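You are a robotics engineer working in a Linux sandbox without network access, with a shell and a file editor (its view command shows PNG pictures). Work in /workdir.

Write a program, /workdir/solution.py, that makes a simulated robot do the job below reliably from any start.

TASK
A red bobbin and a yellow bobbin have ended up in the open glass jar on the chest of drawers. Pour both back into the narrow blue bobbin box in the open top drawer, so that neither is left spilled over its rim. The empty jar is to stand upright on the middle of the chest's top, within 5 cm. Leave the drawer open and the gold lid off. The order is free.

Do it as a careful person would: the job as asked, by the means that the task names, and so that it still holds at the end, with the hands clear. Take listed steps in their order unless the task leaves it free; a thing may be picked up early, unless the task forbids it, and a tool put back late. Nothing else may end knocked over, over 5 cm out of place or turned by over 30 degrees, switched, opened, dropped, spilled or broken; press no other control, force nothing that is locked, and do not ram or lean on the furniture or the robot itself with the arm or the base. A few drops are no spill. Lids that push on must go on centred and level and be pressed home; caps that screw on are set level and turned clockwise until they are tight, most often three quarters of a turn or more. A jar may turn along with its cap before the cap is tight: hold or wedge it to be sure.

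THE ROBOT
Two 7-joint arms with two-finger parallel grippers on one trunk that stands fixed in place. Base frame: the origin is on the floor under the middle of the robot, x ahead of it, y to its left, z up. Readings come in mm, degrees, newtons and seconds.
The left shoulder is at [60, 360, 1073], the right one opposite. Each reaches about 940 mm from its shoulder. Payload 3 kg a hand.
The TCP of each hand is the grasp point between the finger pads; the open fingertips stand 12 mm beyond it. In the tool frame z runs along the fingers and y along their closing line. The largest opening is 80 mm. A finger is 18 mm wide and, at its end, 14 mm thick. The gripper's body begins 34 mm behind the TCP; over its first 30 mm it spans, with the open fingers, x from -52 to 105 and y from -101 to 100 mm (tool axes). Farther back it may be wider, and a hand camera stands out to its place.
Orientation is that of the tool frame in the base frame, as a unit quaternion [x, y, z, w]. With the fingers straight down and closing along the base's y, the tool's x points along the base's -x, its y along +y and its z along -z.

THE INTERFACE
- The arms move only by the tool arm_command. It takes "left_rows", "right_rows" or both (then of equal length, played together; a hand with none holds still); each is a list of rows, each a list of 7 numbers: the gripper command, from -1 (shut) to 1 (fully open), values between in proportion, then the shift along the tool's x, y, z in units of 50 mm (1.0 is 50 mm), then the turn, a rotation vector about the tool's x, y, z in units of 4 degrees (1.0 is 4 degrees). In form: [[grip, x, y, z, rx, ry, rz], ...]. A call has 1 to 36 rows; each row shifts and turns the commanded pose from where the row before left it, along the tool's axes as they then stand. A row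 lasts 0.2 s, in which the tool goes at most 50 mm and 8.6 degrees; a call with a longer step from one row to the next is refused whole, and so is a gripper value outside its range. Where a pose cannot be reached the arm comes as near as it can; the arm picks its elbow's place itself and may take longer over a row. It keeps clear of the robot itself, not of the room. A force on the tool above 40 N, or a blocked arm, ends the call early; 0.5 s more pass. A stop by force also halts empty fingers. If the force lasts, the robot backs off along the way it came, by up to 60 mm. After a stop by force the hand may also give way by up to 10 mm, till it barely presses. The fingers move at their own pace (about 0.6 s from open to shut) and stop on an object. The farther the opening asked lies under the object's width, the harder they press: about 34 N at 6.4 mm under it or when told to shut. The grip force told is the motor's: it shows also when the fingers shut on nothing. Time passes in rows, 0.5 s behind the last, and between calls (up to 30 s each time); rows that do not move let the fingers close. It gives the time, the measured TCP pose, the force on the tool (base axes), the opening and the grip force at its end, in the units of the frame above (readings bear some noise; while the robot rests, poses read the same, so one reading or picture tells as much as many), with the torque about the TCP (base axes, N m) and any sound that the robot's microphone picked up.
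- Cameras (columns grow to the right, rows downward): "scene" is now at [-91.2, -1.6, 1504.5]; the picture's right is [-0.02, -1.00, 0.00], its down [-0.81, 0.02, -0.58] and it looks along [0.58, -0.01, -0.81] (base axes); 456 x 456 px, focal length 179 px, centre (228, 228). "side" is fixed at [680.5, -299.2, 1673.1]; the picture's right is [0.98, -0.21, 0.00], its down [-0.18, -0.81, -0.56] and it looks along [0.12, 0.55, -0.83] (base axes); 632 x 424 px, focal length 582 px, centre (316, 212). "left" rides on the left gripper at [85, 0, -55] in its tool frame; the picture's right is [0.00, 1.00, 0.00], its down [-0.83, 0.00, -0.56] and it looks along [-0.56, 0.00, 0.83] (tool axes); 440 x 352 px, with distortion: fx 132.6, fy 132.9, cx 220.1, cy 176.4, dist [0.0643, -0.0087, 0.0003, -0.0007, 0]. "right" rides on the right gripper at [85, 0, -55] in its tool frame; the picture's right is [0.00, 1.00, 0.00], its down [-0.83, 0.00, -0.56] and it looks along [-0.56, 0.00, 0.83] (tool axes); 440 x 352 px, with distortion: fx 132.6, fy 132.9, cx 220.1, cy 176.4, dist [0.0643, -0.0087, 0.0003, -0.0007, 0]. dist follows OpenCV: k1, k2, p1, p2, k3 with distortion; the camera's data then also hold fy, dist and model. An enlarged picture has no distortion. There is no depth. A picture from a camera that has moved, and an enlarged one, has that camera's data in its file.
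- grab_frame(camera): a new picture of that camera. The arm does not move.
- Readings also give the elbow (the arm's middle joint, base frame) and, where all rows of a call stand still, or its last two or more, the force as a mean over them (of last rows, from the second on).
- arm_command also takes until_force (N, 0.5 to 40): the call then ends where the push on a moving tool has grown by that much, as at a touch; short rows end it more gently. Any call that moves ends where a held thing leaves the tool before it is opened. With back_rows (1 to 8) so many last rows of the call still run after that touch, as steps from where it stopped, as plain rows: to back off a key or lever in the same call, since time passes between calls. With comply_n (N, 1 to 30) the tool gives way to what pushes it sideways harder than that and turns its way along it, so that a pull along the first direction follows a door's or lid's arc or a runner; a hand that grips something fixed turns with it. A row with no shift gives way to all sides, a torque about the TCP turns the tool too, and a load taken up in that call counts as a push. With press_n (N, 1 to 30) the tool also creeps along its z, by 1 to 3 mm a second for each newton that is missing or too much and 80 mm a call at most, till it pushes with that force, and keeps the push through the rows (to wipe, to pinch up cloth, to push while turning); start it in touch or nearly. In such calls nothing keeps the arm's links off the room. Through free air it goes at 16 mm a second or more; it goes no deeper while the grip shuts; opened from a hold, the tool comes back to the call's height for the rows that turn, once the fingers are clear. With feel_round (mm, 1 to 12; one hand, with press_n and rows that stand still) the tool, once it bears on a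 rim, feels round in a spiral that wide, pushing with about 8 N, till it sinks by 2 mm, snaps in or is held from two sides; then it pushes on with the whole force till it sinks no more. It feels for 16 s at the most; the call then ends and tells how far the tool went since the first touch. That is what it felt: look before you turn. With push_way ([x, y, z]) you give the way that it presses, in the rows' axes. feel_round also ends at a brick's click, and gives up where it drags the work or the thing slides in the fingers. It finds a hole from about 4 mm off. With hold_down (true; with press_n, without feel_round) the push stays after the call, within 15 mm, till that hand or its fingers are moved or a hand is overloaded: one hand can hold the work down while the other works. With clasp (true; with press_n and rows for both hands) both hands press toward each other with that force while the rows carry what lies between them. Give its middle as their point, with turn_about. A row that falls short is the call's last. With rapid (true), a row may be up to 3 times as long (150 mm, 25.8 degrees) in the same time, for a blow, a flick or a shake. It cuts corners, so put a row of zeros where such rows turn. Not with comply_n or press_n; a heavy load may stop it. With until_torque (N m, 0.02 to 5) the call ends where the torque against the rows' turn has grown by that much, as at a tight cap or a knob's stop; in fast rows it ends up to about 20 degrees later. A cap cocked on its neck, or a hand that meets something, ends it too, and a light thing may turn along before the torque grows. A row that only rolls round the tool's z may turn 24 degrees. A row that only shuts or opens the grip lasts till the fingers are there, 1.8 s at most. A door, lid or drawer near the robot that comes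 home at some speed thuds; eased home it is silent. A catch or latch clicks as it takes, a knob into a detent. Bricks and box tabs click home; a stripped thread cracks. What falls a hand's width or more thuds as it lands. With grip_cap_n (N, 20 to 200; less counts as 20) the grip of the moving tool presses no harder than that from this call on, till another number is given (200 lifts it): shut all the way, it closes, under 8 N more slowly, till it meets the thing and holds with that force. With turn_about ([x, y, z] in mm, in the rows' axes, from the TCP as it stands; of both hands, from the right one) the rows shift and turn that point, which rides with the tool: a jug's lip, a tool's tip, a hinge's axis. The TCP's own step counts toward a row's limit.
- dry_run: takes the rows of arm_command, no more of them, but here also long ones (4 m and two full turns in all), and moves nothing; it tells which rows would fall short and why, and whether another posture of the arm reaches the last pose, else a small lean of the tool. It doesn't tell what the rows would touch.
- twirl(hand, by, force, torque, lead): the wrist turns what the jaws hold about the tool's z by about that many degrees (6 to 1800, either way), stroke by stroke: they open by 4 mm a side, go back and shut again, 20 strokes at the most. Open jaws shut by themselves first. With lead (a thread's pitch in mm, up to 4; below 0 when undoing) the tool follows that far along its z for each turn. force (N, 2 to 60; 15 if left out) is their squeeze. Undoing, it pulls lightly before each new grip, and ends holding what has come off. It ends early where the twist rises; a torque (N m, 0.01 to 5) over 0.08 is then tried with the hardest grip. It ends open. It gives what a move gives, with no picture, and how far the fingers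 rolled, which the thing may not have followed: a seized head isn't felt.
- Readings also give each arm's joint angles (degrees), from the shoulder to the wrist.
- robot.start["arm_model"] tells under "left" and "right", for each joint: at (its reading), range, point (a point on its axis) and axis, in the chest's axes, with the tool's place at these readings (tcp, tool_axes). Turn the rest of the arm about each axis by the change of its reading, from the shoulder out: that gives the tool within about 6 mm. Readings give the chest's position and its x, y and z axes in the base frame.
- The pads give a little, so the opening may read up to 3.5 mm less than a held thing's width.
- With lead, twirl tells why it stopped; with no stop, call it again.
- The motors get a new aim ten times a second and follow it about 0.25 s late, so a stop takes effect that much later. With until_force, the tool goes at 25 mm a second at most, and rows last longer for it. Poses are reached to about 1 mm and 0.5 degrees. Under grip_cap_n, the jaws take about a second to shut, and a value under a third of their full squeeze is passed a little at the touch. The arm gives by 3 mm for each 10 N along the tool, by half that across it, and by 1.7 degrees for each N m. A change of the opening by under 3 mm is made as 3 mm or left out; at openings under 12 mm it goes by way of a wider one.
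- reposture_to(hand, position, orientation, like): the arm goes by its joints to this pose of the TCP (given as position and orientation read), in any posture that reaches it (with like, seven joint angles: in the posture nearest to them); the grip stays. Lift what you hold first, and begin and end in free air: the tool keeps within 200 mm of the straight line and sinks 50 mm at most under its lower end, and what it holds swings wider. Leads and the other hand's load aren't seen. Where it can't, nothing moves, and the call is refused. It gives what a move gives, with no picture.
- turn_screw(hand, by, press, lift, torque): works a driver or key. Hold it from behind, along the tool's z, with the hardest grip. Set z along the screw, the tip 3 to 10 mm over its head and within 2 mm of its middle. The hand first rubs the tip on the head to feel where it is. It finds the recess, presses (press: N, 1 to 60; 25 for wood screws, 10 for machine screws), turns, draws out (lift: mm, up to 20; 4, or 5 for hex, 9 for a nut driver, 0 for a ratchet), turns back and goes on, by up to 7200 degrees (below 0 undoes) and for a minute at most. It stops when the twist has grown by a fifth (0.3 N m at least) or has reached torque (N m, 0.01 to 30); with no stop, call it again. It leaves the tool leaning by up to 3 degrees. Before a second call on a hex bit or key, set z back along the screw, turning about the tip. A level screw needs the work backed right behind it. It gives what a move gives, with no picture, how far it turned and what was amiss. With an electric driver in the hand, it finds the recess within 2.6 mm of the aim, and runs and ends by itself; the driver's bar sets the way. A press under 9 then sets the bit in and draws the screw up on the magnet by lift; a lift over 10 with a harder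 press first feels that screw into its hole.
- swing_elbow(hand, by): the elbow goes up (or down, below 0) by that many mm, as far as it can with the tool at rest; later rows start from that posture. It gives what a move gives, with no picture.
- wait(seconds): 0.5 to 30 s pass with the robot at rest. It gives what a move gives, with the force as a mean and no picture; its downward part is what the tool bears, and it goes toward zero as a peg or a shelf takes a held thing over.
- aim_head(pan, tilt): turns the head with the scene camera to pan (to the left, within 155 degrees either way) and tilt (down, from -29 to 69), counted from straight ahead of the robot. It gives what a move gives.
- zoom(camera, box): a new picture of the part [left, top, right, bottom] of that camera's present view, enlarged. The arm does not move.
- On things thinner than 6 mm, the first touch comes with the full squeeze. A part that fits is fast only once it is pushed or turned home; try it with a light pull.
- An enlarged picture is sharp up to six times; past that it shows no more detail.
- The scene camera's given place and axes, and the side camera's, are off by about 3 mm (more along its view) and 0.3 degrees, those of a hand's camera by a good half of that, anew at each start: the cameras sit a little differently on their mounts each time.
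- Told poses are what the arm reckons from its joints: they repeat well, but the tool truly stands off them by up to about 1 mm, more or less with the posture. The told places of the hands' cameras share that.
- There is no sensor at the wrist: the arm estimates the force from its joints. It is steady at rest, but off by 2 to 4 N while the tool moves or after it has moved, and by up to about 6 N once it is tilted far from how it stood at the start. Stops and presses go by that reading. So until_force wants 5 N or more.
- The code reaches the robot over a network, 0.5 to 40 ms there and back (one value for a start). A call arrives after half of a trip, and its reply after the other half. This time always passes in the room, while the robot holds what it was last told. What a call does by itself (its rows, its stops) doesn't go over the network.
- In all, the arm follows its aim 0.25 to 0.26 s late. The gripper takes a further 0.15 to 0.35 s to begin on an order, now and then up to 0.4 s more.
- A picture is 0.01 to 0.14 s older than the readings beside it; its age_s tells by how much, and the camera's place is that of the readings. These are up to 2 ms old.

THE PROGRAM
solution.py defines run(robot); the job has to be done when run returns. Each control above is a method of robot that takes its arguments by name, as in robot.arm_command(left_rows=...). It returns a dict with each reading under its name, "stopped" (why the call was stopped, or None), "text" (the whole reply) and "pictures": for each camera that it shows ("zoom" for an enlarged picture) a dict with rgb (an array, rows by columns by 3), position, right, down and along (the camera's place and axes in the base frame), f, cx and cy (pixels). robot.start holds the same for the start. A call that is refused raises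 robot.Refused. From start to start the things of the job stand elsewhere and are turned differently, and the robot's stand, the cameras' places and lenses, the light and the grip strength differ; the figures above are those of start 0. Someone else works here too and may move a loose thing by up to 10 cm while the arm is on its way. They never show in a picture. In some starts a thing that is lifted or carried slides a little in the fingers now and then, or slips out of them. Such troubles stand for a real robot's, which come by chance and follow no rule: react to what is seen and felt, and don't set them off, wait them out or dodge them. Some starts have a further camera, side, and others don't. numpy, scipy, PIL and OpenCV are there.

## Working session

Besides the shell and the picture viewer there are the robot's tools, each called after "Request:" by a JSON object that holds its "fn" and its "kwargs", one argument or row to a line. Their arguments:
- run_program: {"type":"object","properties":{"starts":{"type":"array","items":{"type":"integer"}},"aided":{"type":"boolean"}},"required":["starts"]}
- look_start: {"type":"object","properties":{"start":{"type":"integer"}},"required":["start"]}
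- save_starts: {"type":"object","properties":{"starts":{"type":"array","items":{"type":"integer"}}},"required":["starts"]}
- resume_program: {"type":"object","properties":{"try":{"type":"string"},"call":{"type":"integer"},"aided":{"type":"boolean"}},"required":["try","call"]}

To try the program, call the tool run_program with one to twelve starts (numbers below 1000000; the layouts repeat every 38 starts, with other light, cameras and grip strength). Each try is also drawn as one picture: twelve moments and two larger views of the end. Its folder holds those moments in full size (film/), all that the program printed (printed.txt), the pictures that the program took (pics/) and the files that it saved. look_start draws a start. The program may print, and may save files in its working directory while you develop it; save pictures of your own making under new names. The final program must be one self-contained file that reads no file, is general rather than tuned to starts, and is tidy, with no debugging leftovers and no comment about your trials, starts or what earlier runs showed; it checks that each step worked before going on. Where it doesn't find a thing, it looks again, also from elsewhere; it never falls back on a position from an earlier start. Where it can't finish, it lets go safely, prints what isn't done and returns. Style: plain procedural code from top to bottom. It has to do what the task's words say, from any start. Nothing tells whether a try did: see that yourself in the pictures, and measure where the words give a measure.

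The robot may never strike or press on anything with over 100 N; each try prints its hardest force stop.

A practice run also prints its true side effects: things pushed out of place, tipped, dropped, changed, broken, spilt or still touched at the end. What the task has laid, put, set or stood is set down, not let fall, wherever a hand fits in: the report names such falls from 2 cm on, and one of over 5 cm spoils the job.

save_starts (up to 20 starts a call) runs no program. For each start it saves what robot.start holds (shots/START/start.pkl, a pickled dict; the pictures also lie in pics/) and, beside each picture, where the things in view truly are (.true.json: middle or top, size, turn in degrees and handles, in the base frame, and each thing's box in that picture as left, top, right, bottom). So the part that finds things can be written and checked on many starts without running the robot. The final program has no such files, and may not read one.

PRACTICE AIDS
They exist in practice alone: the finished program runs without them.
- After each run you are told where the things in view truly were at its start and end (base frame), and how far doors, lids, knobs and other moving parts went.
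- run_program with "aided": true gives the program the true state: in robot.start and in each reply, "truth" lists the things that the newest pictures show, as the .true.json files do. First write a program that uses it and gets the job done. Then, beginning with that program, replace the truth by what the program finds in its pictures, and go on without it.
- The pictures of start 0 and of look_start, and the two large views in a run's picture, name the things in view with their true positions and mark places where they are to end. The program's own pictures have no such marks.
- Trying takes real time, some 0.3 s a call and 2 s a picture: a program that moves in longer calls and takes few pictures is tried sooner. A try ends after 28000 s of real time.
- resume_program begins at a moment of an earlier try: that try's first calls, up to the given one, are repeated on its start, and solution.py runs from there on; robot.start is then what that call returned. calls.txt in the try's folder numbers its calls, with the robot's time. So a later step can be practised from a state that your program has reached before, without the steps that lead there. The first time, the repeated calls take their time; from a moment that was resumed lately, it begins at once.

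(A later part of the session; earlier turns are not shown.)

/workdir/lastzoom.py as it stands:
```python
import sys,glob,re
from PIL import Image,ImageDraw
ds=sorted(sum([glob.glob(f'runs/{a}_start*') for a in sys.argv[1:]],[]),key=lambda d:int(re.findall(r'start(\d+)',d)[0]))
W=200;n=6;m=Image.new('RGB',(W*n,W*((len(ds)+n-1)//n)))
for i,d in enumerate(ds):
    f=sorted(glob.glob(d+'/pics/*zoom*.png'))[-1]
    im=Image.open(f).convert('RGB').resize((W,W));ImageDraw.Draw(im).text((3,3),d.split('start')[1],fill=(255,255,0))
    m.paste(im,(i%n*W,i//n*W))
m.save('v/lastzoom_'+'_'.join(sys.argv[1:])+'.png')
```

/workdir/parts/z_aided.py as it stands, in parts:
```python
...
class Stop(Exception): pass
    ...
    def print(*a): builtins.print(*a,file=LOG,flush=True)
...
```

View /workdir/v/lastzoom_020.png

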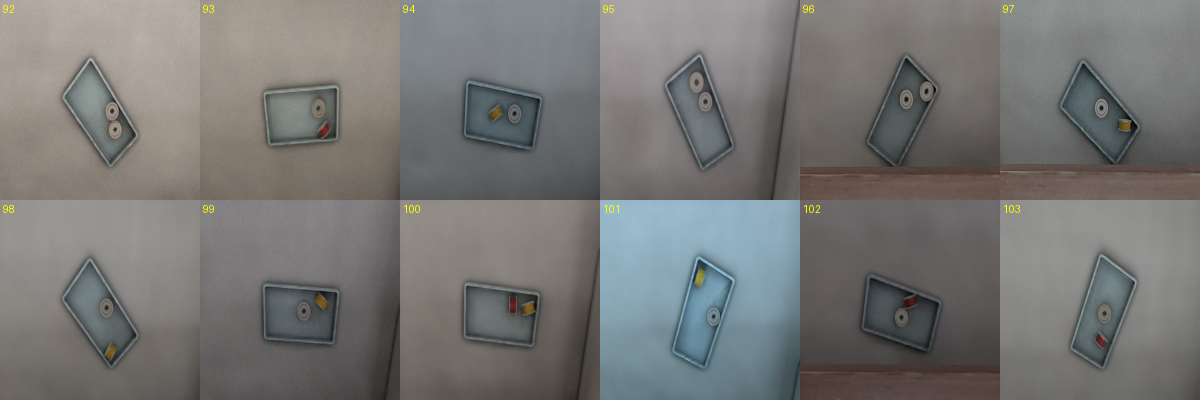

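Request:
{"fn": "run_program", "kwargs": {
  "starts": [104,105,106,107,108,109,110,111,112,113,114,115]
}}

```text
start 104: the program ran to its end; ended at 118 s after 60 calls; force stops 0; side effects: none; picture: runs/021_start104/film.png
truly, at the start (base frame, mm): button jar middle [640.0, 200.0, 896.0], turned -90.0 degrees; bobbin box top [443.0, 470.0, 638.0], turned 25.0 degrees; cloth chest top top [798.0, 320.0, 850.0], turned -90.0 degrees; thread bobbin middle [640.0, 213.0, 860.0], turned -90.0 degrees; bobbin box middle [443.0, 470.0, 643.0], turned 25.0 degrees; thread bobbin middle [640.0, 187.0, 860.0], turned -90.0 degrees; jar lid middle [740.0, 80.0, 857.0], turned -90.0 degrees
truly, at the end (base frame, mm): button jar middle [802.0, 324.0, 896.0], turned -92.0 degrees; bobbin box top [443.0, 470.0, 638.0], turned 25.0 degrees; cloth chest top top [798.0, 320.0, 850.0], turned -90.0 degrees; thread bobbin middle [470.0, 469.0, 645.0], turned 153.0 degrees; bobbin box middle [443.0, 470.0, 643.0], turned 25.0 degrees; thread bobbin middle [432.0, 478.0, 645.0], turned -87.0 degrees; top cloth chest drawer middle [423.0, 320.0, 684.0], slid to 310.0 (shut 0.0, open 313.0)
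truly, parts that move: top cloth chest drawer slides from 0 (shut) to 313 (open) mm: 310 at the start, 310 to 310 on the way, 310 at the end; middle cloth chest drawer slides from 0 (shut) to 313 (open) mm: 0 at the start, 0 to 0 on the way, 0 at the end

start 105: the program ran to its end; ended at 107 s after 48 calls; force stops 0; side effects: none; picture: runs/021_start105/film.png
truly, at the start (base frame, mm): button jar middle [700.0, 142.0, 896.0], turned -90.0 degrees; bobbin box top [508.0, 353.0, 638.0], turned -165.0 degrees; cloth chest top top [798.0, 320.0, 850.0], turned -90.0 degrees; thread bobbin middle [700.0, 155.0, 860.0], turned -90.0 degrees; bobbin box middle [508.0, 353.0, 643.0], turned -165.0 degrees; thread bobbin middle [700.0, 129.0, 860.0], turned -90.0 degrees; jar lid middle [800.0, 22.0, 857.0], turned -90.0 degrees
truly, at the end (base frame, mm): button jar middle [798.0, 321.0, 896.0], turned -90.0 degrees; bobbin box top [508.0, 353.0, 638.0], turned -165.0 degrees; cloth chest top top [798.0, 320.0, 850.0], turned -90.0 degrees; thread bobbin middle [495.0, 362.0, 650.0], turned 87.0 degrees; bobbin box middle [508.0, 353.0, 643.0], turned -165.0 degrees; thread bobbin middle [508.0, 363.0, 650.0], turned 86.0 degrees; top cloth chest drawer middle [423.0, 320.0, 684.0], slid to 310.0 (shut 0.0, open 313.0); jar lid middle [800.0, 22.0, 857.0], turned -90.0 degrees
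truly, parts that move: top cloth chest drawer slides from 0 (shut) to 313 (open) mm: 310 at the start, 310 to 310 on the way, 310 at the end; middle cloth chest drawer slides from 0 (shut) to 313 (open) mm: 0 at the start, 0 to 0 on the way, 0 at the end

start 106: the program ran to its end; ended at 103 s after 50 calls; force stops 0; side effects: none; picture: runs/021_start106/film.png
truly, at the start (base frame, mm): button jar middle [740.0, 150.0, 896.0], turned -90.0 degrees; bobbin box top [504.0, 304.0, 638.0], turned -119.0 degrees; cloth chest top top [798.0, 270.0, 850.0], turned -90.0 degrees; thread bobbin middle [740.0, 163.0, 860.0], turned -90.0 degrees; bobbin box middle [504.0, 304.0, 643.0], turned -119.0 degrees; thread bobbin middle [740.0, 137.0, 860.0], turned -90.0 degrees
truly, at the end (base frame, mm): button jar middle [797.0, 272.0, 896.0], turned -94.0 degrees; bobbin box top [504.0, 304.0, 638.0], turned -119.0 degrees; cloth chest top top [798.0, 270.0, 850.0], turned -90.0 degrees; thread bobbin middle [512.0, 305.0, 650.0], turned -129.0 degrees; bobbin box middle [504.0, 304.0, 643.0], turned -119.0 degrees; thread bobbin middle [495.0, 313.0, 650.0], turned -148.0 degrees; top cloth chest drawer middle [422.0, 270.0, 684.0], slid to 310.0 (shut 0.0, open 313.0); jar lid middle [840.0, 30.0, 857.0], turned -90.0 degrees
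truly, parts that move: top cloth chest drawer slides from 0 (shut) to 313 (open) mm: 310 at the start, 310 to 310 on the way, 310 at the end; middle cloth chest drawer slides from 0 (shut) to 313 (open) mm: 0 at the start, 0 to 0 on the way, 0 at the end

start 107: the program ran to its end; ended at 102 s after 48 calls; force stops 0; side effects: none; picture: runs/021_start107/film.png
truly, at the start (base frame, mm): button jar middle [700.0, 150.0, 896.0], turned -90.0 degrees; bobbin box top [552.0, 303.0, 638.0], turned 126.0 degrees; cloth chest top top [848.0, 270.0, 850.0], turned -90.0 degrees; thread bobbin middle [700.0, 163.0, 860.0], turned -90.0 degrees; bobbin box middle [552.0, 303.0, 643.0], turned 126.0 degrees; thread bobbin middle [700.0, 137.0, 860.0], turned -90.0 degrees; jar lid middle [800.0, 30.0, 857.0], turned -90.0 degrees
truly, at the end (base frame, mm): button jar middle [844.0, 267.0, 896.0], turned -91.0 degrees; bobbin box top [552.0, 303.0, 638.0], turned 126.0 degrees; cloth chest top top [848.0, 270.0, 850.0], turned -90.0 degrees; thread bobbin middle [536.0, 300.0, 649.0], turned 15.0 degrees; bobbin box middle [552.0, 303.0, 643.0], turned 126.0 degrees; thread bobbin middle [525.0, 336.0, 650.0], turned -59.0 degrees; top cloth chest drawer middle [473.0, 270.0, 684.0], slid to 310.0 (shut 0.0, open 313.0); jar lid middle [800.0, 30.0, 857.0], turned -90.0 degrees
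truly, parts that move: top cloth chest drawer slides from 0 (shut) to 313 (open) mm: 310 at the start, 310 to 310 on the way, 310 at the end; middle cloth chest drawer slides from 0 (shut) to 313 (open) mm: 0 at the start, 0 to 0 on the way, 0 at the end

start 108: the program ran to its end; ended at 106 s after 48 calls; force stops 0; side effects: none; picture: runs/021_start108/film.png
truly, at the start (base frame, mm): button jar middle [701.0, 200.0, 896.0], turned -90.0 degrees; bobbin box top [622.0, 382.0, 638.0], turned -3.0 degrees; cloth chest top top [848.0, 320.0, 850.0], turned -90.0 degrees; thread bobbin middle [701.0, 213.0, 860.0], turned -90.0 degrees; bobbin box middle [622.0, 382.0, 643.0], turned -3.0 degrees; jar lid middle [801.0, 80.0, 857.0], turned -90.0 degrees
truly, at the end (base frame, mm): button jar middle [839.0, 324.0, 896.0], turned -88.0 degrees; bobbin box top [622.0, 382.0, 638.0], turned -3.0 degrees; cloth chest top top [848.0, 320.0, 850.0], turned -90.0 degrees; thread bobbin middle [607.0, 388.0, 645.0], turned 43.0 degrees; bobbin box middle [622.0, 382.0, 643.0], turned -3.0 degrees; thread bobbin middle [587.0, 389.0, 645.0], turned 102.0 degrees; jar lid middle [801.0, 80.0, 857.0], turned -90.0 degrees; top cloth chest drawer middle [472.0, 320.0, 684.0], slid to 310.0 (shut 0.0, open 313.0)
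truly, parts that move: top cloth chest drawer slides from 0 (shut) to 313 (open) mm: 310 at the start, 310 to 310 on the way, 310 at the end; middle cloth chest drawer slides from 0 (shut) to 313 (open) mm: 0 at the start, 0 to 0 on the way, 0 at the end

start 109: the program ran to its end; ended at 99 s after 50 calls; force stops 0; side effects: none; picture: runs/021_start109/film.png
truly, at the start (base frame, mm): button jar middle [800.0, 83.0, 896.0], turned -90.0 degrees; bobbin box top [642.0, 311.0, 638.0], turned -102.0 degrees; cloth chest top top [898.0, 270.0, 850.0], turned -90.0 degrees; thread bobbin middle [800.0, 96.0, 860.0], turned -90.0 degrees; bobbin box middle [642.0, 311.0, 643.0], turned -102.0 degrees; thread bobbin middle [800.0, 70.0, 860.0], turned -90.0 degrees
truly, at the end (base frame, mm): button jar middle [901.0, 274.0, 896.0], turned -90.0 degrees; bobbin box top [642.0, 311.0, 638.0], turned -102.0 degrees; cloth chest top top [898.0, 270.0, 850.0], turned -90.0 degrees; thread bobbin middle [668.0, 344.0, 645.0], turned -85.0 degrees; bobbin box middle [642.0, 311.0, 643.0], turned -102.0 degrees; thread bobbin middle [645.0, 349.0, 645.0], turned -78.0 degrees; top cloth chest drawer middle [522.0, 270.0, 684.0], slid to 310.0 (shut 0.0, open 313.0); jar lid middle [900.0, -37.0, 857.0], turned -90.0 degrees
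truly, parts that move: top cloth chest drawer slides from 0 (shut) to 313 (open) mm: 310 at the start, 310 to 310 on the way, 310 at the end; middle cloth chest drawer slides from 0 (shut) to 313 (open) mm: 0 at the start, 0 to 0 on the way, 0 at the end

start 110: the program ran to its end; ended at 106 s after 49 calls; force stops 0; side effects: none; picture: runs/021_start110/film.png
truly, at the start (base frame, mm): button jar middle [700.0, 145.0, 896.0], turned -90.0 degrees; bobbin box top [454.0, 403.0, 638.0], turned -71.0 degrees; cloth chest top top [798.0, 320.0, 850.0], turned -90.0 degrees; thread bobbin middle [700.0, 158.0, 860.0], turned -90.0 degrees; bobbin box middle [454.0, 403.0, 643.0], turned -71.0 degrees; thread bobbin middle [700.0, 132.0, 860.0], turned -90.0 degrees; jar lid middle [800.0, 25.0, 857.0], turned -90.0 degrees
truly, at the end (base frame, mm): button jar middle [802.0, 325.0, 896.0], turned -90.0 degrees; bobbin box top [454.0, 403.0, 638.0], turned -71.0 degrees; cloth chest top top [798.0, 320.0, 850.0], turned -90.0 degrees; thread bobbin middle [444.0, 421.0, 645.0], turned -7.0 degrees; bobbin box middle [454.0, 403.0, 643.0], turned -71.0 degrees; thread bobbin middle [454.0, 404.0, 645.0], turned 4.0 degrees; top cloth chest drawer middle [422.0, 320.0, 684.0], slid to 310.0 (shut 0.0, open 313.0)
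truly, parts that move: top cloth chest drawer slides from 0 (shut) to 313 (open) mm: 310 at the start, 310 to 310 on the way, 310 at the end; middle cloth chest drawer slides from 0 (shut) to 313 (open) mm: 0 at the start, 0 to 0 on the way, 0 at the end

start 111: the program ran to its end; ended at 100 s after 48 calls; force stops 0; side effects: none; picture: runs/021_start111/film.png
truly, at the start (base frame, mm): button jar middle [691.0, 150.0, 896.0], turned -90.0 degrees; bobbin box top [574.0, 329.0, 638.0], turned -110.0 degrees; cloth chest top top [848.0, 270.0, 850.0], turned -90.0 degrees; thread bobbin middle [691.0, 163.0, 860.0], turned -90.0 degrees; bobbin box middle [574.0, 329.0, 643.0], turned -110.0 degrees; thread bobbin middle [691.0, 137.0, 860.0], turned -90.0 degrees; jar lid middle [791.0, 30.0, 857.0], turned -90.0 degrees
truly, at the end (base frame, mm): button jar middle [850.0, 270.0, 896.0], turned -90.0 degrees; bobbin box top [574.0, 329.0, 638.0], turned -111.0 degrees; cloth chest top top [848.0, 270.0, 850.0], turned -90.0 degrees; thread bobbin middle [554.0, 312.0, 645.0], turned 95.0 degrees; bobbin box middle [574.0, 329.0, 643.0], turned -111.0 degrees; thread bobbin middle [568.0, 358.0, 645.0], turned -71.0 degrees; top cloth chest drawer middle [472.0, 270.0, 684.0], slid to 310.0 (shut 0.0, open 313.0); jar lid middle [791.0, 30.0, 857.0], turned -90.0 degrees
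truly, parts that move: top cloth chest drawer slides from 0 (shut) to 313 (open) mm: 310 at the start, 310 to 310 on the way, 310 at the end; middle cloth chest drawer slides from 0 (shut) to 313 (open) mm: 0 at the start, 0 to 0 on the way, 0 at the end

start 112: the program ran to its end; ended at 101 s after 49 calls; force stops 0; side effects: none; picture: runs/021_start112/film.png
truly, at the start (base frame, mm): button jar middle [800.0, 73.0, 896.0], turned -90.0 degrees; bobbin box top [645.0, 364.0, 638.0], turned -121.0 degrees; cloth chest top top [898.0, 270.0, 850.0], turned -90.0 degrees; thread bobbin middle [800.0, 86.0, 860.0], turned -90.0 degrees; bobbin box middle [645.0, 364.0, 643.0], turned -121.0 degrees; thread bobbin middle [800.0, 60.0, 860.0], turned -90.0 degrees; jar lid middle [900.0, -47.0, 857.0], turned -90.0 degrees
truly, at the end (base frame, mm): button jar middle [902.0, 265.0, 896.0], turned -90.0 degrees; bobbin box top [645.0, 364.0, 638.0], turned -121.0 degrees; cloth chest top top [898.0, 270.0, 850.0], turned -90.0 degrees; thread bobbin middle [634.0, 345.0, 645.0], turned 77.0 degrees; bobbin box middle [645.0, 364.0, 643.0], turned -121.0 degrees; thread bobbin middle [644.0, 384.0, 645.0], turned -35.0 degrees; top cloth chest drawer middle [523.0, 270.0, 684.0], slid to 310.0 (shut 0.0, open 313.0)
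truly, parts that move: top cloth chest drawer slides from 0 (shut) to 313 (open) mm: 310 at the start, 310 to 310 on the way, 310 at the end; middle cloth chest drawer slides from 0 (shut) to 313 (open) mm: 0 at the start, 0 to 0 on the way, 0 at the end

start 113: the program ran to its end; ended at 101 s after 48 calls; force stops 0; side effects: none; picture: runs/021_start113/film.png
truly, at the start (base frame, mm): button jar middle [629.0, 150.0, 896.0], turned -90.0 degrees; bobbin box top [541.0, 296.0, 638.0], turned 158.0 degrees; cloth chest top top [798.0, 270.0, 850.0], turned -90.0 degrees; thread bobbin middle [629.0, 163.0, 860.0], turned -90.0 degrees; bobbin box middle [541.0, 296.0, 643.0], turned 158.0 degrees; thread bobbin middle [629.0, 137.0, 860.0], turned -90.0 degrees; jar lid middle [729.0, 30.0, 857.0], turned -90.0 degrees; top cloth chest drawer middle [422.0, 270.0, 684.0], slid to 310.0 (shut 0.0, open 313.0)
truly, at the end (base frame, mm): button jar middle [801.0, 277.0, 896.0], turned -90.0 degrees; bobbin box top [541.0, 296.0, 638.0], turned 158.0 degrees; cloth chest top top [798.0, 270.0, 850.0], turned -90.0 degrees; thread bobbin middle [507.0, 303.0, 645.0], turned -7.0 degrees; bobbin box middle [541.0, 296.0, 643.0], turned 158.0 degrees; thread bobbin middle [526.0, 321.0, 650.0], turned -39.0 degrees; jar lid middle [729.0, 30.0, 857.0], turned -90.0 degrees; top cloth chest drawer middle [422.0, 270.0, 684.0], slid to 310.0 (shut 0.0, open 313.0)
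truly, parts that move: top cloth chest drawer slides from 0 (shut) to 313 (open) mm: 310 at the start, 310 to 310 on the way, 310 at the end; middle cloth chest drawer slides from 0 (shut) to 313 (open) mm: 0 at the start, 0 to 0 on the way, 0 at the end

start 114: the program ran to its end; ended at 124 s after 58 calls; force stops 0; side effects: none; picture: runs/021_start114/film.png
truly, at the start (base frame, mm): button jar middle [700.0, 108.0, 896.0], turned -90.0 degrees; bobbin box top [568.0, 292.0, 638.0], turned 93.0 degrees; cloth chest top top [798.0, 270.0, 850.0], turned -90.0 degrees; thread bobbin middle [700.0, 121.0, 860.0], turned -90.0 degrees; bobbin box middle [568.0, 292.0, 643.0], turned 93.0 degrees; thread bobbin middle [700.0, 95.0, 860.0], turned -90.0 degrees; jar lid middle [800.0, -12.0, 857.0], turned -90.0 degrees
truly, at the end (base frame, mm): button jar middle [798.0, 273.0, 896.0], turned -90.0 degrees; bobbin box top [568.0, 292.0, 638.0], turned 93.0 degrees; cloth chest top top [798.0, 270.0, 850.0], turned -90.0 degrees; thread bobbin middle [583.0, 269.0, 649.0], turned -141.0 degrees; bobbin box middle [568.0, 292.0, 643.0], turned 93.0 degrees; thread bobbin middle [569.0, 308.0, 650.0], turned -36.0 degrees; top cloth chest drawer middle [423.0, 270.0, 684.0], slid to 310.0 (shut 0.0, open 313.0); jar lid middle [800.0, -12.0, 857.0], turned -90.0 degrees
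truly, parts that move: top cloth chest drawer slides from 0 (shut) to 313 (open) mm: 310 at the start, 310 to 310 on the way, 310 at the end; middle cloth chest drawer slides from 0 (shut) to 313 (open) mm: 0 at the start, 0 to 0 on the way, 0 at the end

start 115: the program ran to its end; ended at 106 s after 48 calls; force stops 0; side effects: none; picture: runs/021_start115/film.png
truly, at the start (base frame, mm): button jar middle [750.0, 77.0, 896.0], turned -90.0 degrees; bobbin box top [552.0, 359.0, 638.0], turned -158.0 degrees; cloth chest top top [848.0, 270.0, 850.0], turned -90.0 degrees; thread bobbin middle [750.0, 90.0, 860.0], turned -90.0 degrees; bobbin box middle [552.0, 359.0, 643.0], turned -158.0 degrees; thread bobbin middle [750.0, 64.0, 860.0], turned -90.0 degrees; jar lid middle [850.0, -43.0, 857.0], turned -90.0 degrees
truly, at the end (base frame, mm): button jar middle [844.0, 269.0, 896.0], turned -90.0 degrees; bobbin box top [552.0, 359.0, 638.0], turned -158.0 degrees; cloth chest top top [848.0, 270.0, 850.0], turned -90.0 degrees; thread bobbin middle [515.0, 363.0, 645.0], turned 102.0 degrees; bobbin box middle [552.0, 359.0, 643.0], turned -158.0 degrees; thread bobbin middle [534.0, 368.0, 650.0], turned 78.0 degrees; top cloth chest drawer middle [472.0, 270.0, 684.0], slid to 310.0 (shut 0.0, open 313.0)
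truly, parts that move: top cloth chest drawer slides from 0 (shut) to 313 (open) mm: 310 at the start, 310 to 310 on the way, 310 at the end; middle cloth chest drawer slides from 0 (shut) to 313 (open) mm: 0 at the start, 0 to 0 on the way, 0 at the end
```

```bash
cd /workdir && python3 lastzoom.py 021 && python3 - <<'E'
import numpy as np
D={104:((802,324),(798,320),(443,470,25),[(470,469,645),(432,478,645)]),
105:((798,321),(798,320),(508,353,-165),[(495,362,650),(508,363,650)]),
106:((797,272),(798,270),(504,304,-119),[(512,305,650),(495,313,650)]),
107:((844,267),(848,270),(552,303,126),[(536,300,649),(525,336,650)]),
108:((839,324),(848,320),(622,382,-3),[(607,388,645),(587,389,645)]),
109:((901,274),(898,270),(642,311,-102),[(668,344,645),(645,349,645)]),
110:((802,325),(798,320),(454,403,-71),[(444,421,645),(454,404,645)]),
111:((850,270),(848,270),(574,329,-111),[(554,312,645),(568,358,645)]),
112:((902,265),(898,270),(645,364,-121),[(634,345,645),(644,384,645)]),
113:((801,277),(798,270),(541,296,158),[(507,303,645),(526,321,650)]),
114:((798,273),(798,270),(568,292,93),[(583,269,649),(569,308,650)]),
115:((844,269),(848,270),(552,359,-158),[(515,363,645),(534,368,650)])}
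for s,(j,t,b,bs) in D.items():
    a=np.radians(b[2]);R=np.array([[np.cos(a),-np.sin(a)],[np.sin(a),np.cos(a)]])
    print(s,'jar off',round(np.hypot(*np.subtract(j,t))),[(*np.round((np.array(p[:2])-b[:2])@R).tolist(),p[2]) for p in bs])
E
for s in 104 114; do echo == $s; awk '{printf "%s:%s:%s ", $1,$2,substr($4,1,4)}' runs/021_start$s/calls.txt; echo; done
```

```text
104 jar off 6 [(24.0, -12.0, 645), (-7.0, 12.0, 645)]
105 jar off 1 [(10.0, -12.0, 650), (-3.0, -10.0, 650)]
106 jar off 2 [(-5.0, 7.0, 650), (-4.0, -12.0, 650)]
107 jar off 5 [(7.0, 15.0, 649), (43.0, 2.0, 650)]
108 jar off 10 [(-15.0, 5.0, 645), (-35.0, 5.0, 645)]
109 jar off 5 [(-38.0, 19.0, 645), (-38.0, -5.0, 645)]
110 jar off 6 [(-20.0, -4.0, 645), (-1.0, 0.0, 645)]
111 jar off 2 [(23.0, -13.0, 645), (-25.0, -16.0, 645)]
112 jar off 6 [(22.0, 0.0, 645), (-17.0, -11.0, 645)]
113 jar off 8 [(34.0, 6.0, 645), (23.0, -18.0, 650)]
114 jar off 3 [(-24.0, -14.0, 649), (16.0, -2.0, 650)]
115 jar off 4 [(33.0, -18.0, 645), (13.0, -15.0, 650)]
== 104
1:3.5:arm_ 2:6.2:repo 3:6.2:grab 4:31.6:repo 5:31.6:grab 6:31.7:zoom 7:33.7:arm_ 8:33.7:grab 9:35.2:arm_ 10:35.2:grab 11:37.2:arm_ 12:37.2:grab 13:38.0:arm_ 14:39.4:arm_ 15:40.6:arm_ 16:40.7:grab 17:42.1:arm_ 18:45.0:arm_ 19:45.9:arm_ 20:46.0:grab 21:47.4:arm_ 22:47.4:grab 23:49.4:arm_ 24:49.4:grab 25:50.2:arm_ 26:52.0:arm_ 27:53.4:arm_ 28:53.4:grab 29:57.9:arm_ 30:59.2:repo 31:60.7:repo 32:61.9:repo 33:65.0:arm_ 34:65.1:grab 35:72.0:arm_ 36:72.0:grab 37:77.0:arm_ 38:82.6:arm_ 39:84.7:arm_ 40:87.0:arm_ 41:89.2:arm_ 42:92.3:arm_ 43:92.3:grab 44:98.3:arm_ 45:99.6:repo 46:100.8:repo 47:102.1:repo 48:104.4:arm_ 49:104.5:grab 50:106.7:arm_ 51:106.8:grab 52:107.8:arm_ 53:110.4:arm_ 54:110.4:grab 55:111.9:arm_ 56:114.6:arm_ 57:114.7:grab 58:118.2:repo 59:118.2:grab 60:118.2:zoom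 
== 114
1:3.1:arm_ 2:5.1:repo 3:5.1:grab 4:30.4:repo 5:30.4:grab 6:30.4:zoom 7:31.6:arm_ 8:31.6:grab 9:33.0:arm_ 10:33.1:grab 11:35.0:arm_ 12:35.1:grab 13:35.9:arm_ 14:37.5:arm_ 15:38.8:arm_ 16:38.8:grab 17:43.2:arm_ 18:44.6:repo 19:46.0:repo 20:47.4:repo 21:48.6:repo 22:50.3:arm_ 23:50.4:grab 24:56.7:arm_ 25:56.7:grab 26:61.1:arm_ 27:66.7:arm_ 28:68.8:arm_ 29:71.1:arm_ 30:73.2:arm_ 31:76.7:arm_ 32:76.8:grab 33:76.9:grab 34:81.5:arm_ 35:87.0:arm_ 36:89.2:arm_ 37:91.5:arm_ 38:93.6:arm_ 39:96.7:arm_ 40:96.7:grab 41:101.6:arm_ 42:103.0:repo 43:104.3:repo 44:105.7:repo 45:107.1:repo 46:109.4:arm_ 47:109.4:grab 48:111.9:arm_ 49:111.9:grab 50:113.0:arm_ 51:115.8:arm_ 52:115.9:grab 53:117.3:arm_ 54:120.0:arm_ 55:120.0:grab 56:123.5:repo 57:123.5:grab 58:123.6:zoom 
```

View /workdir/v/lastzoom_021.png

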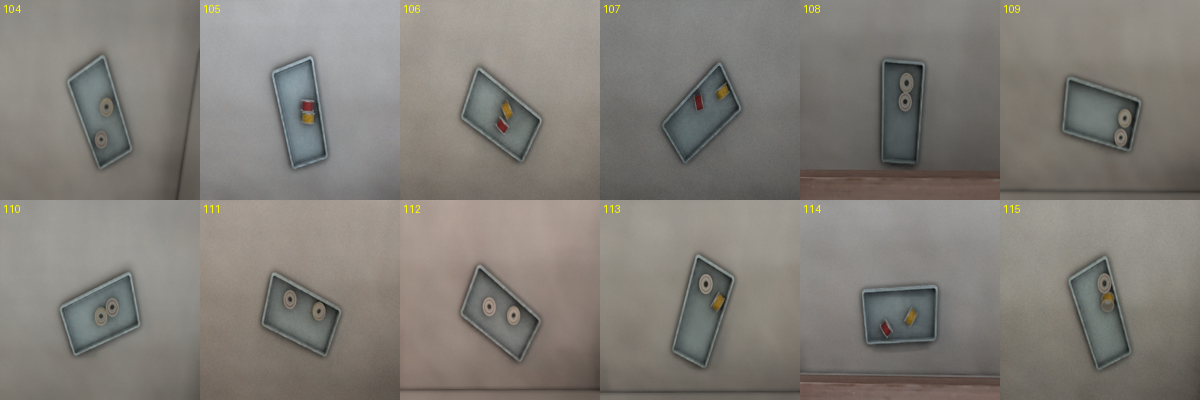

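Request:
{"fn": "run_program", "kwargs": {
  "starts": [116,117,118,119,120,121,122,123,124,125,126,127]
}}

```text
start 116: the program ran to its end; ended at 112 s after 48 calls; force stops 0; side effects: none; picture: runs/022_start116/film.png
truly, at the start (base frame, mm): button jar middle [700.0, 112.0, 896.0], turned -90.0 degrees; bobbin box top [503.0, 370.0, 638.0], turned 23.0 degrees; cloth chest top top [798.0, 270.0, 850.0], turned -90.0 degrees; thread bobbin middle [700.0, 125.0, 860.0], turned -90.0 degrees; bobbin box middle [503.0, 370.0, 643.0], turned 23.0 degrees; thread bobbin middle [700.0, 99.0, 860.0], turned -90.0 degrees; jar lid middle [800.0, -8.0, 857.0], turned -90.0 degrees
truly, at the end (base frame, mm): button jar middle [801.0, 279.0, 896.0], turned -90.0 degrees; bobbin box top [503.0, 370.0, 638.0], turned 23.0 degrees; cloth chest top top [798.0, 270.0, 850.0], turned -90.0 degrees; thread bobbin middle [479.0, 367.0, 645.0], turned -163.0 degrees; bobbin box middle [503.0, 370.0, 643.0], turned 23.0 degrees; thread bobbin middle [508.0, 377.0, 645.0], turned 110.0 degrees; top cloth chest drawer middle [423.0, 270.0, 684.0], slid to 310.0 (shut 0.0, open 313.0)
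truly, parts that move: top cloth chest drawer slides from 0 (shut) to 313 (open) mm: 310 at the start, 310 to 310 on the way, 310 at the end; middle cloth chest drawer slides from 0 (shut) to 313 (open) mm: 0 at the start, 0 to 0 on the way, 0 at the end

start 117: the program ran to its end; ended at 105 s after 49 calls; force stops 0; side effects: none; picture: runs/022_start117/film.png
truly, at the start (base frame, mm): button jar middle [700.0, 82.0, 896.0], turned -90.0 degrees; bobbin box top [500.0, 356.0, 638.0], turned 129.0 degrees; cloth chest top top [798.0, 270.0, 850.0], turned -90.0 degrees; thread bobbin middle [700.0, 95.0, 860.0], turned -90.0 degrees; bobbin box middle [500.0, 356.0, 643.0], turned 129.0 degrees; thread bobbin middle [700.0, 69.0, 860.0], turned -90.0 degrees; jar lid middle [800.0, -38.0, 857.0], turned -90.0 degrees
truly, at the end (base frame, mm): button jar middle [799.0, 265.0, 896.0], turned -95.0 degrees; bobbin box top [500.0, 356.0, 638.0], turned 129.0 degrees; cloth chest top top [798.0, 270.0, 850.0], turned -90.0 degrees; thread bobbin middle [482.0, 396.0, 650.0], turned -14.0 degrees; bobbin box middle [500.0, 356.0, 643.0], turned 129.0 degrees; thread bobbin middle [491.0, 373.0, 645.0], turned 1.0 degrees; top cloth chest drawer middle [422.0, 270.0, 684.0], slid to 310.0 (shut 0.0, open 313.0)
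truly, parts that move: top cloth chest drawer slides from 0 (shut) to 313 (open) mm: 310 at the start, 310 to 310 on the way, 310 at the end; middle cloth chest drawer slides from 0 (shut) to 313 (open) mm: 0 at the start, 0 to 0 on the way, 0 at the end

start 118: the program ran to its end; ended at 108 s after 48 calls; force stops 0; side effects: none; picture: runs/022_start118/film.png
truly, at the start (base frame, mm): button jar middle [750.0, 118.0, 896.0], turned -90.0 degrees; bobbin box top [557.0, 351.0, 638.0], turned -84.0 degrees; cloth chest top top [848.0, 270.0, 850.0], turned -90.0 degrees; thread bobbin middle [750.0, 131.0, 860.0], turned -90.0 degrees; bobbin box middle [557.0, 351.0, 643.0], turned -84.0 degrees; thread bobbin middle [750.0, 105.0, 860.0], turned -90.0 degrees; jar lid middle [850.0, -2.0, 857.0], turned -90.0 degrees; thread cone middle [975.0, -431.0, 1296.0], turned -90.0 degrees
truly, at the end (base frame, mm): button jar middle [848.0, 270.0, 896.0], turned -90.0 degrees; bobbin box top [557.0, 351.0, 638.0], turned -84.0 degrees; cloth chest top top [848.0, 270.0, 850.0], turned -90.0 degrees; thread bobbin middle [541.0, 392.0, 650.0], turned 135.0 degrees; bobbin box middle [557.0, 351.0, 643.0], turned -84.0 degrees; thread bobbin middle [546.0, 351.0, 645.0], turned 73.0 degrees; top cloth chest drawer middle [473.0, 270.0, 684.0], slid to 310.0 (shut 0.0, open 313.0)
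truly, parts that move: top cloth chest drawer slides from 0 (shut) to 313 (open) mm: 310 at the start, 310 to 310 on the way, 310 at the end; middle cloth chest drawer slides from 0 (shut) to 313 (open) mm: 0 at the start, 0 to 0 on the way, 0 at the end

start 119: the program ran to its end; ended at 115 s after 46 calls; force stops 0; side effects: none; picture: runs/022_start119/film.png
truly, at the start (base frame, mm): button jar middle [767.0, 150.0, 896.0], turned -90.0 degrees; bobbin box top [545.0, 418.0, 638.0], turned -52.0 degrees; cloth chest top top [898.0, 270.0, 850.0], turned -90.0 degrees; thread bobbin middle [767.0, 163.0, 860.0], turned -90.0 degrees; bobbin box middle [545.0, 418.0, 643.0], turned -52.0 degrees; thread bobbin middle [767.0, 137.0, 860.0], turned -90.0 degrees; second window handle middle [444.0, 779.0, 1424.0], turned to 0.0 degrees (shut 0.0, open 90.0); jar lid middle [867.0, 30.0, 857.0], turned -90.0 degrees
truly, at the end (base frame, mm): button jar middle [893.0, 259.0, 896.0], turned -87.0 degrees; bobbin box top [545.0, 418.0, 638.0], turned -52.0 degrees; cloth chest top top [898.0, 270.0, 850.0], turned -90.0 degrees; thread bobbin middle [533.0, 419.0, 645.0], turned -145.0 degrees; bobbin box middle [545.0, 418.0, 643.0], turned -52.0 degrees; thread bobbin middle [563.0, 385.0, 650.0], turned 158.0 degrees; top cloth chest drawer middle [523.0, 270.0, 684.0], slid to 310.0 (shut 0.0, open 313.0)
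truly, parts that move: second window handle turns from 0 (shut) to 90 (open) degrees: 0 at the start, 0 to 0 on the way, 0 at the end; top cloth chest drawer slides from 0 (shut) to 313 (open) mm: 310 at the start, 310 to 310 on the way, 310 at the end; middle cloth chest drawer slides from 0 (shut) to 313 (open) mm: 0 at the start, 0 to 0 on the way, 0 at the end

start 120: the program ran to its end; ended at 109 s after 47 calls; force stops 0; side effects: none; picture: runs/022_start120/film.png
truly, at the start (base frame, mm): button jar middle [780.0, 150.0, 896.0], turned -90.0 degrees; bobbin box top [561.0, 287.0, 638.0], turned 7.0 degrees; cloth chest top top [848.0, 270.0, 850.0], turned -90.0 degrees; thread bobbin middle [780.0, 163.0, 860.0], turned -90.0 degrees; bobbin box middle [561.0, 287.0, 643.0], turned 7.0 degrees; thread bobbin middle [780.0, 137.0, 860.0], turned -90.0 degrees; jar lid middle [880.0, 30.0, 857.0], turned -90.0 degrees
truly, at the end (base frame, mm): button jar middle [850.0, 270.0, 896.0], turned -86.0 degrees; bobbin box top [561.0, 287.0, 638.0], turned 7.0 degrees; cloth chest top top [848.0, 270.0, 850.0], turned -90.0 degrees; thread bobbin middle [529.0, 297.0, 645.0], turned 65.0 degrees; bobbin box middle [561.0, 287.0, 643.0], turned 7.0 degrees; thread bobbin middle [545.0, 282.0, 645.0], turned 132.0 degrees; top cloth chest drawer middle [473.0, 270.0, 684.0], slid to 310.0 (shut 0.0, open 313.0); jar lid middle [880.0, 30.0, 857.0], turned -90.0 degrees
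truly, parts that move: top cloth chest drawer slides from 0 (shut) to 313 (open) mm: 310 at the start, 310 to 310 on the way, 310 at the end; middle cloth chest drawer slides from 0 (shut) to 313 (open) mm: 0 at the start, 0 to 0 on the way, 0 at the end

start 121: the program ran to its end; ended at 108 s after 47 calls; force stops 0; side effects: none; picture: runs/022_start121/film.png
truly, at the start (base frame, mm): button jar middle [743.0, 150.0, 896.0], turned -90.0 degrees; bobbin box top [609.0, 290.0, 638.0], turned 161.0 degrees; cloth chest top top [898.0, 270.0, 850.0], turned -90.0 degrees; thread bobbin middle [743.0, 163.0, 860.0], turned -90.0 degrees; bobbin box middle [609.0, 290.0, 643.0], turned 161.0 degrees; thread bobbin middle [743.0, 137.0, 860.0], turned -90.0 degrees
truly, at the end (base frame, mm): button jar middle [899.0, 270.0, 896.0], turned -91.0 degrees; bobbin box top [609.0, 290.0, 638.0], turned 161.0 degrees; cloth chest top top [898.0, 270.0, 850.0], turned -90.0 degrees; thread bobbin middle [613.0, 298.0, 645.0], turned 94.0 degrees; bobbin box middle [609.0, 290.0, 643.0], turned 161.0 degrees; thread bobbin middle [579.0, 318.0, 649.0], turned -65.0 degrees; top cloth chest drawer middle [522.0, 270.0, 684.0], slid to 310.0 (shut 0.0, open 313.0); jar lid middle [843.0, 30.0, 857.0], turned -90.0 degrees
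truly, parts that move: top cloth chest drawer slides from 0 (shut) to 313 (open) mm: 310 at the start, 310 to 310 on the way, 310 at the end; middle cloth chest drawer slides from 0 (shut) to 313 (open) mm: 0 at the start, 0 to 0 on the way, 0 at the end

start 122: the program ran to its end; ended at 105 s after 49 calls; force stops 0; side effects: none; picture: runs/022_start122/film.png
truly, at the start (base frame, mm): button jar middle [618.0, 150.0, 896.0], turned -90.0 degrees; bobbin box top [502.0, 377.0, 638.0], turned 117.0 degrees; cloth chest top top [798.0, 270.0, 850.0], turned -90.0 degrees; thread bobbin middle [618.0, 163.0, 860.0], turned -90.0 degrees; bobbin box middle [502.0, 377.0, 643.0], turned 117.0 degrees; thread bobbin middle [618.0, 137.0, 860.0], turned -90.0 degrees; jar lid middle [718.0, 30.0, 857.0], turned -90.0 degrees
truly, at the end (base frame, mm): button jar middle [799.0, 274.0, 896.0], turned -90.0 degrees; bobbin box top [502.0, 377.0, 638.0], turned 117.0 degrees; cloth chest top top [798.0, 270.0, 850.0], turned -90.0 degrees; thread bobbin middle [504.0, 389.0, 645.0], turned 94.0 degrees; bobbin box middle [502.0, 377.0, 643.0], turned 117.0 degrees; thread bobbin middle [494.0, 406.0, 645.0], turned -97.0 degrees; top cloth chest drawer middle [422.0, 270.0, 684.0], slid to 310.0 (shut 0.0, open 313.0); jar lid middle [718.0, 30.0, 857.0], turned -90.0 degrees
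truly, parts that move: top cloth chest drawer slides from 0 (shut) to 313 (open) mm: 310 at the start, 310 to 310 on the way, 310 at the end; middle cloth chest drawer slides from 0 (shut) to 313 (open) mm: 0 at the start, 0 to 0 on the way, 0 at the end

start 123: the program ran to its end; ended at 105 s after 49 calls; force stops 0; side effects: none; picture: runs/022_start123/film.png
truly, at the start (base frame, mm): button jar middle [717.0, 150.0, 896.0], turned -90.0 degrees; bobbin box top [535.0, 333.0, 638.0], turned 62.0 degrees; cloth chest top top [848.0, 270.0, 850.0], turned -90.0 degrees; thread bobbin middle [717.0, 163.0, 860.0], turned -90.0 degrees; bobbin box middle [535.0, 333.0, 643.0], turned 62.0 degrees; thread bobbin middle [717.0, 137.0, 860.0], turned -90.0 degrees; jar lid middle [817.0, 30.0, 857.0], turned -90.0 degrees
truly, at the end (base frame, mm): button jar middle [849.0, 276.0, 896.0], turned -90.0 degrees; bobbin box top [535.0, 333.0, 638.0], turned 62.0 degrees; cloth chest top top [848.0, 270.0, 850.0], turned -90.0 degrees; thread bobbin middle [531.0, 334.0, 645.0], turned -3.0 degrees; bobbin box middle [535.0, 333.0, 643.0], turned 62.0 degrees; thread bobbin middle [538.0, 364.0, 650.0], turned 173.0 degrees; top cloth chest drawer middle [472.0, 270.0, 684.0], slid to 310.0 (shut 0.0, open 313.0); jar lid middle [817.0, 30.0, 857.0], turned -90.0 degrees
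truly, parts that move: top cloth chest drawer slides from 0 (shut) to 313 (open) mm: 310 at the start, 310 to 310 on the way, 310 at the end; middle cloth chest drawer slides from 0 (shut) to 313 (open) mm: 0 at the start, 0 to 0 on the way, 0 at the end

start 124: the program ran to its end; ended at 105 s after 50 calls; force stops 0; side effects: none; picture: runs/022_start124/film.png
truly, at the start (base frame, mm): button jar middle [809.0, 150.0, 896.0], turned -90.0 degrees; bobbin box top [716.0, 319.0, 638.0], turned 1.0 degrees; cloth chest top top [948.0, 270.0, 850.0], turned -90.0 degrees; thread bobbin middle [809.0, 163.0, 860.0], turned -90.0 degrees; bobbin box middle [716.0, 319.0, 643.0], turned 1.0 degrees; thread bobbin middle [809.0, 137.0, 860.0], turned -90.0 degrees; jar lid middle [909.0, 30.0, 857.0], turned -90.0 degrees
truly, at the end (base frame, mm): button jar middle [949.0, 265.0, 896.0], turned -87.0 degrees; bobbin box top [716.0, 319.0, 638.0], turned 1.0 degrees; cloth chest top top [948.0, 270.0, 850.0], turned -90.0 degrees; thread bobbin middle [681.0, 323.0, 650.0], turned 142.0 degrees; bobbin box middle [716.0, 319.0, 643.0], turned 1.0 degrees; thread bobbin middle [711.0, 338.0, 650.0], turned 0.0 degrees; jar lid middle [909.0, 30.0, 857.0], turned -90.0 degrees; top cloth chest drawer middle [572.0, 270.0, 684.0], slid to 310.0 (shut 0.0, open 313.0)
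truly, parts that move: top cloth chest drawer slides from 0 (shut) to 313 (open) mm: 310 at the start, 310 to 310 on the way, 310 at the end; middle cloth chest drawer slides from 0 (shut) to 313 (open) mm: 0 at the start, 0 to 0 on the way, 0 at the end

start 125: the program ran to its end; ended at 192 s after 94 calls; force stops 0; side effects: none; picture: runs/022_start125/film.png
truly, at the start (base frame, mm): button jar middle [700.0, 112.0, 896.0], turned -90.0 degrees; bobbin box top [467.0, 373.0, 638.0], turned -64.0 degrees; cloth chest top top [798.0, 270.0, 850.0], turned -90.0 degrees; thread bobbin middle [700.0, 125.0, 860.0], turned -90.0 degrees; bobbin box middle [467.0, 373.0, 643.0], turned -64.0 degrees; thread bobbin middle [700.0, 99.0, 860.0], turned -90.0 degrees; jar lid middle [800.0, -8.0, 857.0], turned -90.0 degrees
truly, at the end (base frame, mm): button jar middle [796.0, 272.0, 896.0], turned -88.0 degrees; bobbin box top [467.0, 373.0, 638.0], turned -64.0 degrees; cloth chest top top [798.0, 270.0, 850.0], turned -90.0 degrees; thread bobbin middle [457.0, 409.0, 650.0], turned 133.0 degrees; bobbin box middle [467.0, 373.0, 643.0], turned -64.0 degrees; thread bobbin middle [430.0, 408.0, 649.0], turned -150.0 degrees; top cloth chest drawer middle [422.0, 270.0, 684.0], slid to 310.0 (shut 0.0, open 313.0)
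truly, parts that move: top cloth chest drawer slides from 0 (shut) to 313 (open) mm: 310 at the start, 310 to 310 on the way, 310 at the end; middle cloth chest drawer slides from 0 (shut) to 313 (open) mm: 0 at the start, 0 to 0 on the way, 0 at the end
Setback: the box isn't where it was

start 126: the program ran to its end; ended at 108 s after 49 calls; force stops 0; side effects: none; picture: runs/022_start126/film.png
truly, at the start (base frame, mm): button jar middle [619.0, 200.0, 896.0], turned -90.0 degrees; bobbin box top [463.0, 430.0, 638.0], turned 64.0 degrees; cloth chest top top [798.0, 320.0, 850.0], turned -90.0 degrees; thread bobbin middle [619.0, 213.0, 860.0], turned -90.0 degrees; bobbin box middle [463.0, 430.0, 643.0], turned 64.0 degrees; thread bobbin middle [619.0, 187.0, 860.0], turned -90.0 degrees; jar lid middle [719.0, 80.0, 857.0], turned -90.0 degrees; second window handle middle [344.0, 829.0, 1424.0], turned to 0.0 degrees (shut 0.0, open 90.0)
truly, at the end (base frame, mm): button jar middle [798.0, 323.0, 896.0], turned -90.0 degrees; bobbin box top [463.0, 430.0, 638.0], turned 64.0 degrees; cloth chest top top [798.0, 320.0, 850.0], turned -90.0 degrees; thread bobbin middle [437.0, 402.0, 645.0], turned -51.0 degrees; bobbin box middle [463.0, 430.0, 643.0], turned 64.0 degrees; thread bobbin middle [453.0, 448.0, 650.0], turned -25.0 degrees; top cloth chest drawer middle [423.0, 320.0, 684.0], slid to 310.0 (shut 0.0, open 313.0); jar lid middle [719.0, 80.0, 857.0], turned -90.0 degrees
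truly, parts that move: second window handle turns from 0 (shut) to 90 (open) degrees: 0 at the start, 0 to 0 on the way, 0 at the end; top cloth chest drawer slides from 0 (shut) to 313 (open) mm: 310 at the start, 310 to 310 on the way, 310 at the end; middle cloth chest drawer slides from 0 (shut) to 313 (open) mm: 0 at the start, 0 to 0 on the way, 0 at the end

start 127: the program ran to its end; ended at 104 s after 48 calls; force stops 0; side effects: none; picture: runs/022_start127/film.png
truly, at the start (base frame, mm): button jar middle [750.0, 69.0, 896.0], turned -90.0 degrees; bobbin box top [500.0, 309.0, 638.0], turned -120.0 degrees; cloth chest top top [848.0, 270.0, 850.0], turned -90.0 degrees; bobbin box middle [500.0, 309.0, 643.0], turned -120.0 degrees; thread bobbin middle [750.0, 56.0, 860.0], turned -90.0 degrees
truly, at the end (base frame, mm): button jar middle [846.0, 267.0, 896.0], turned -87.0 degrees; bobbin box top [500.0, 309.0, 638.0], turned -120.0 degrees; cloth chest top top [848.0, 270.0, 850.0], turned -90.0 degrees; thread bobbin middle [499.0, 332.0, 645.0], turned -57.0 degrees; bobbin box middle [500.0, 309.0, 643.0], turned -120.0 degrees; thread bobbin middle [524.0, 316.0, 645.0], turned -136.0 degrees; top cloth chest drawer middle [473.0, 270.0, 684.0], slid to 310.0 (shut 0.0, open 313.0)
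truly, parts that move: top cloth chest drawer slides from 0 (shut) to 313 (open) mm: 310 at the start, 310 to 310 on the way, 310 at the end; middle cloth chest drawer slides from 0 (shut) to 313 (open) mm: 0 at the start, 0 to 0 on the way, 0 at the end
```

```bash
cd /workdir && python3 lastzoom.py 022 && python3 - <<'E'
import numpy as np
D={116:((801,279),(798,270),(503,370,23),[(479,367,645),(508,377,645)]),
117:((799,265),(798,270),(500,356,129),[(482,396,650),(491,373,645)]),
118:((848,270),(848,270),(557,351,-84),[(541,392,650),(546,351,645)]),
119:((893,259),(898,270),(545,418,-52),[(533,419,645),(563,385,650)]),
120:((850,270),(848,270),(561,287,7),[(529,297,645),(545,282,645)]),
121:((899,270),(898,270),(609,290,161),[(613,298,645),(579,318,649)]),
122:((799,274),(798,270),(502,377,117),[(504,389,645),(494,406,645)]),
123:((849,276),(848,270),(535,333,62),[(531,334,645),(538,364,650)]),
124:((949,265),(948,270),(716,319,1),[(681,323,650),(711,338,650)]),
125:((796,272),(798,270),(467,373,-64),[(457,409,650),(430,408,649)]),
126:((798,323),(798,320),(463,430,64),[(437,402,645),(453,448,650)]),
127:((846,267),(848,270),(500,309,-120),[(499,332,645),(524,316,645)])}
for s,(j,t,b,bs) in D.items():
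    a=np.radians(b[2]);R=np.array([[np.cos(a),-np.sin(a)],[np.sin(a),np.cos(a)]])
    print(s,'jar off',round(np.hypot(*np.subtract(j,t))),[(*np.round((np.array(p[:2])-b[:2])@R).tolist(),p[2]) for p in bs])
E
for s in 125; do echo == $s; awk '{printf "%s:%s:%s ", $1,$2,substr($4,1,4)}' runs/022_start$s/calls.txt; echo; ls runs/022_start$s/pics | grep png | tr '\n' ' '; done
```

```text
116 jar off 9 [(-23.0, 7.0, 645), (7.0, 4.0, 645)]
117 jar off 5 [(42.0, -11.0, 650), (19.0, -4.0, 645)]
118 jar off 0 [(-42.0, -12.0, 650), (-1.0, -11.0, 645)]
119 jar off 12 [(-8.0, -9.0, 645), (37.0, -6.0, 650)]
120 jar off 2 [(-31.0, 14.0, 645), (-16.0, -3.0, 645)]
121 jar off 1 [(-1.0, -9.0, 645), (37.0, -17.0, 649)]
122 jar off 4 [(10.0, -7.0, 645), (29.0, -6.0, 645)]
123 jar off 6 [(-1.0, 4.0, 645), (29.0, 12.0, 650)]
124 jar off 5 [(-35.0, 5.0, 650), (-5.0, 19.0, 650)]
125 jar off 3 [(-37.0, 7.0, 650), (-48.0, -18.0, 649)]
126 jar off 3 [(-37.0, 11.0, 645), (12.0, 17.0, 650)]
127 jar off 4 [(-19.0, -12.0, 645), (-18.0, 17.0, 645)]
== 125
1:3.3:arm_ 2:5.4:repo 3:5.4:grab 4:33.0:repo 5:33.0:grab 6:33.0:zoom 7:34.1:arm_ 8:34.1:grab 9:35.7:arm_ 10:35.7:grab 11:38.5:arm_ 12:38.5:grab 13:39.3:arm_ 14:41.1:arm_ 15:42.4:arm_ 16:42.4:grab 17:48.1:arm_ 18:49.6:repo 19:51.0:repo 20:52.3:repo 21:54.6:arm_ 22:54.6:grab 23:61.5:arm_ 24:61.5:grab 25:67.1:arm_ 26:68.4:repo 27:69.7:repo 28:71.2:repo 29:74.4:arm_ 30:75.9:wait 31:75.9:grab 32:78.4:arm_ 33:78.5:grab 34:79.5:arm_ 35:82.2:arm_ 36:82.2:grab 37:83.4:arm_ 38:86.2:arm_ 39:86.2:grab 40:89.7:repo 41:89.7:grab 42:89.8:zoom 43:90.9:repo 44:90.9:grab 45:91.0:zoom 46:92.5:arm_ 47:93.8:repo 48:93.9:grab 49:116.5:repo 50:116.5:grab 51:116.5:zoom 52:116.7:zoom 53:118.6:arm_ 54:118.6:grab 55:120.0:arm_ 56:120.0:grab 57:122.0:arm_ 58:122.0:grab 59:122.8:arm_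 60:124.6:arm_ 61:125.9:arm_ 62:125.9:grab 63:132.0:arm_ 64:133.4:repo 65:134.6:repo 66:135.9:repo 67:138.5:arm_ 68:138.5:grab 69:144.8:arm_ 70:144.8:grab 71:149.1:arm_ 72:154.7:arm_ 73:156.8:arm_ 74:159.1:arm_ 75:161.2:arm_ 76:164.3:arm_ 77:164.3:grab 78:170.0:arm_ 79:171.3:repo 80:172.5:repo 81:174.0:repo 82:177.5:arm_ 83:177.6:grab 84:180.7:arm_ 85:180.8:grab 86:181.8:arm_ 87:184.3:arm_ 88:184.3:grab 89:185.6:arm_ 90:188.3:arm_ 91:188.3:grab 92:191.7:repo 93:191.8:grab 94:191.8:zoom 
000_left.png 000_right.png 000_scene.png 000_side.png 004_left.png 007_left.png 008_zoom.png 010_left.png 012_left.png 015_left.png 019_left.png 027_left.png 030_left.png 039_left.png 041_left.png 045_left.png 049_left.png 051_left.png 052_zoom.png 054_left.png 055_zoom.png 059_left.png 062_left.png 063_zoom.png 064_zoom.png 066_left.png 068_left.png 070_left.png 075_left.png 082_left.png 085_left.png 094_left.png 101_left.png 103_left.png 107_left.png 110_left.png 112_left.png 113_zoom.png 
```

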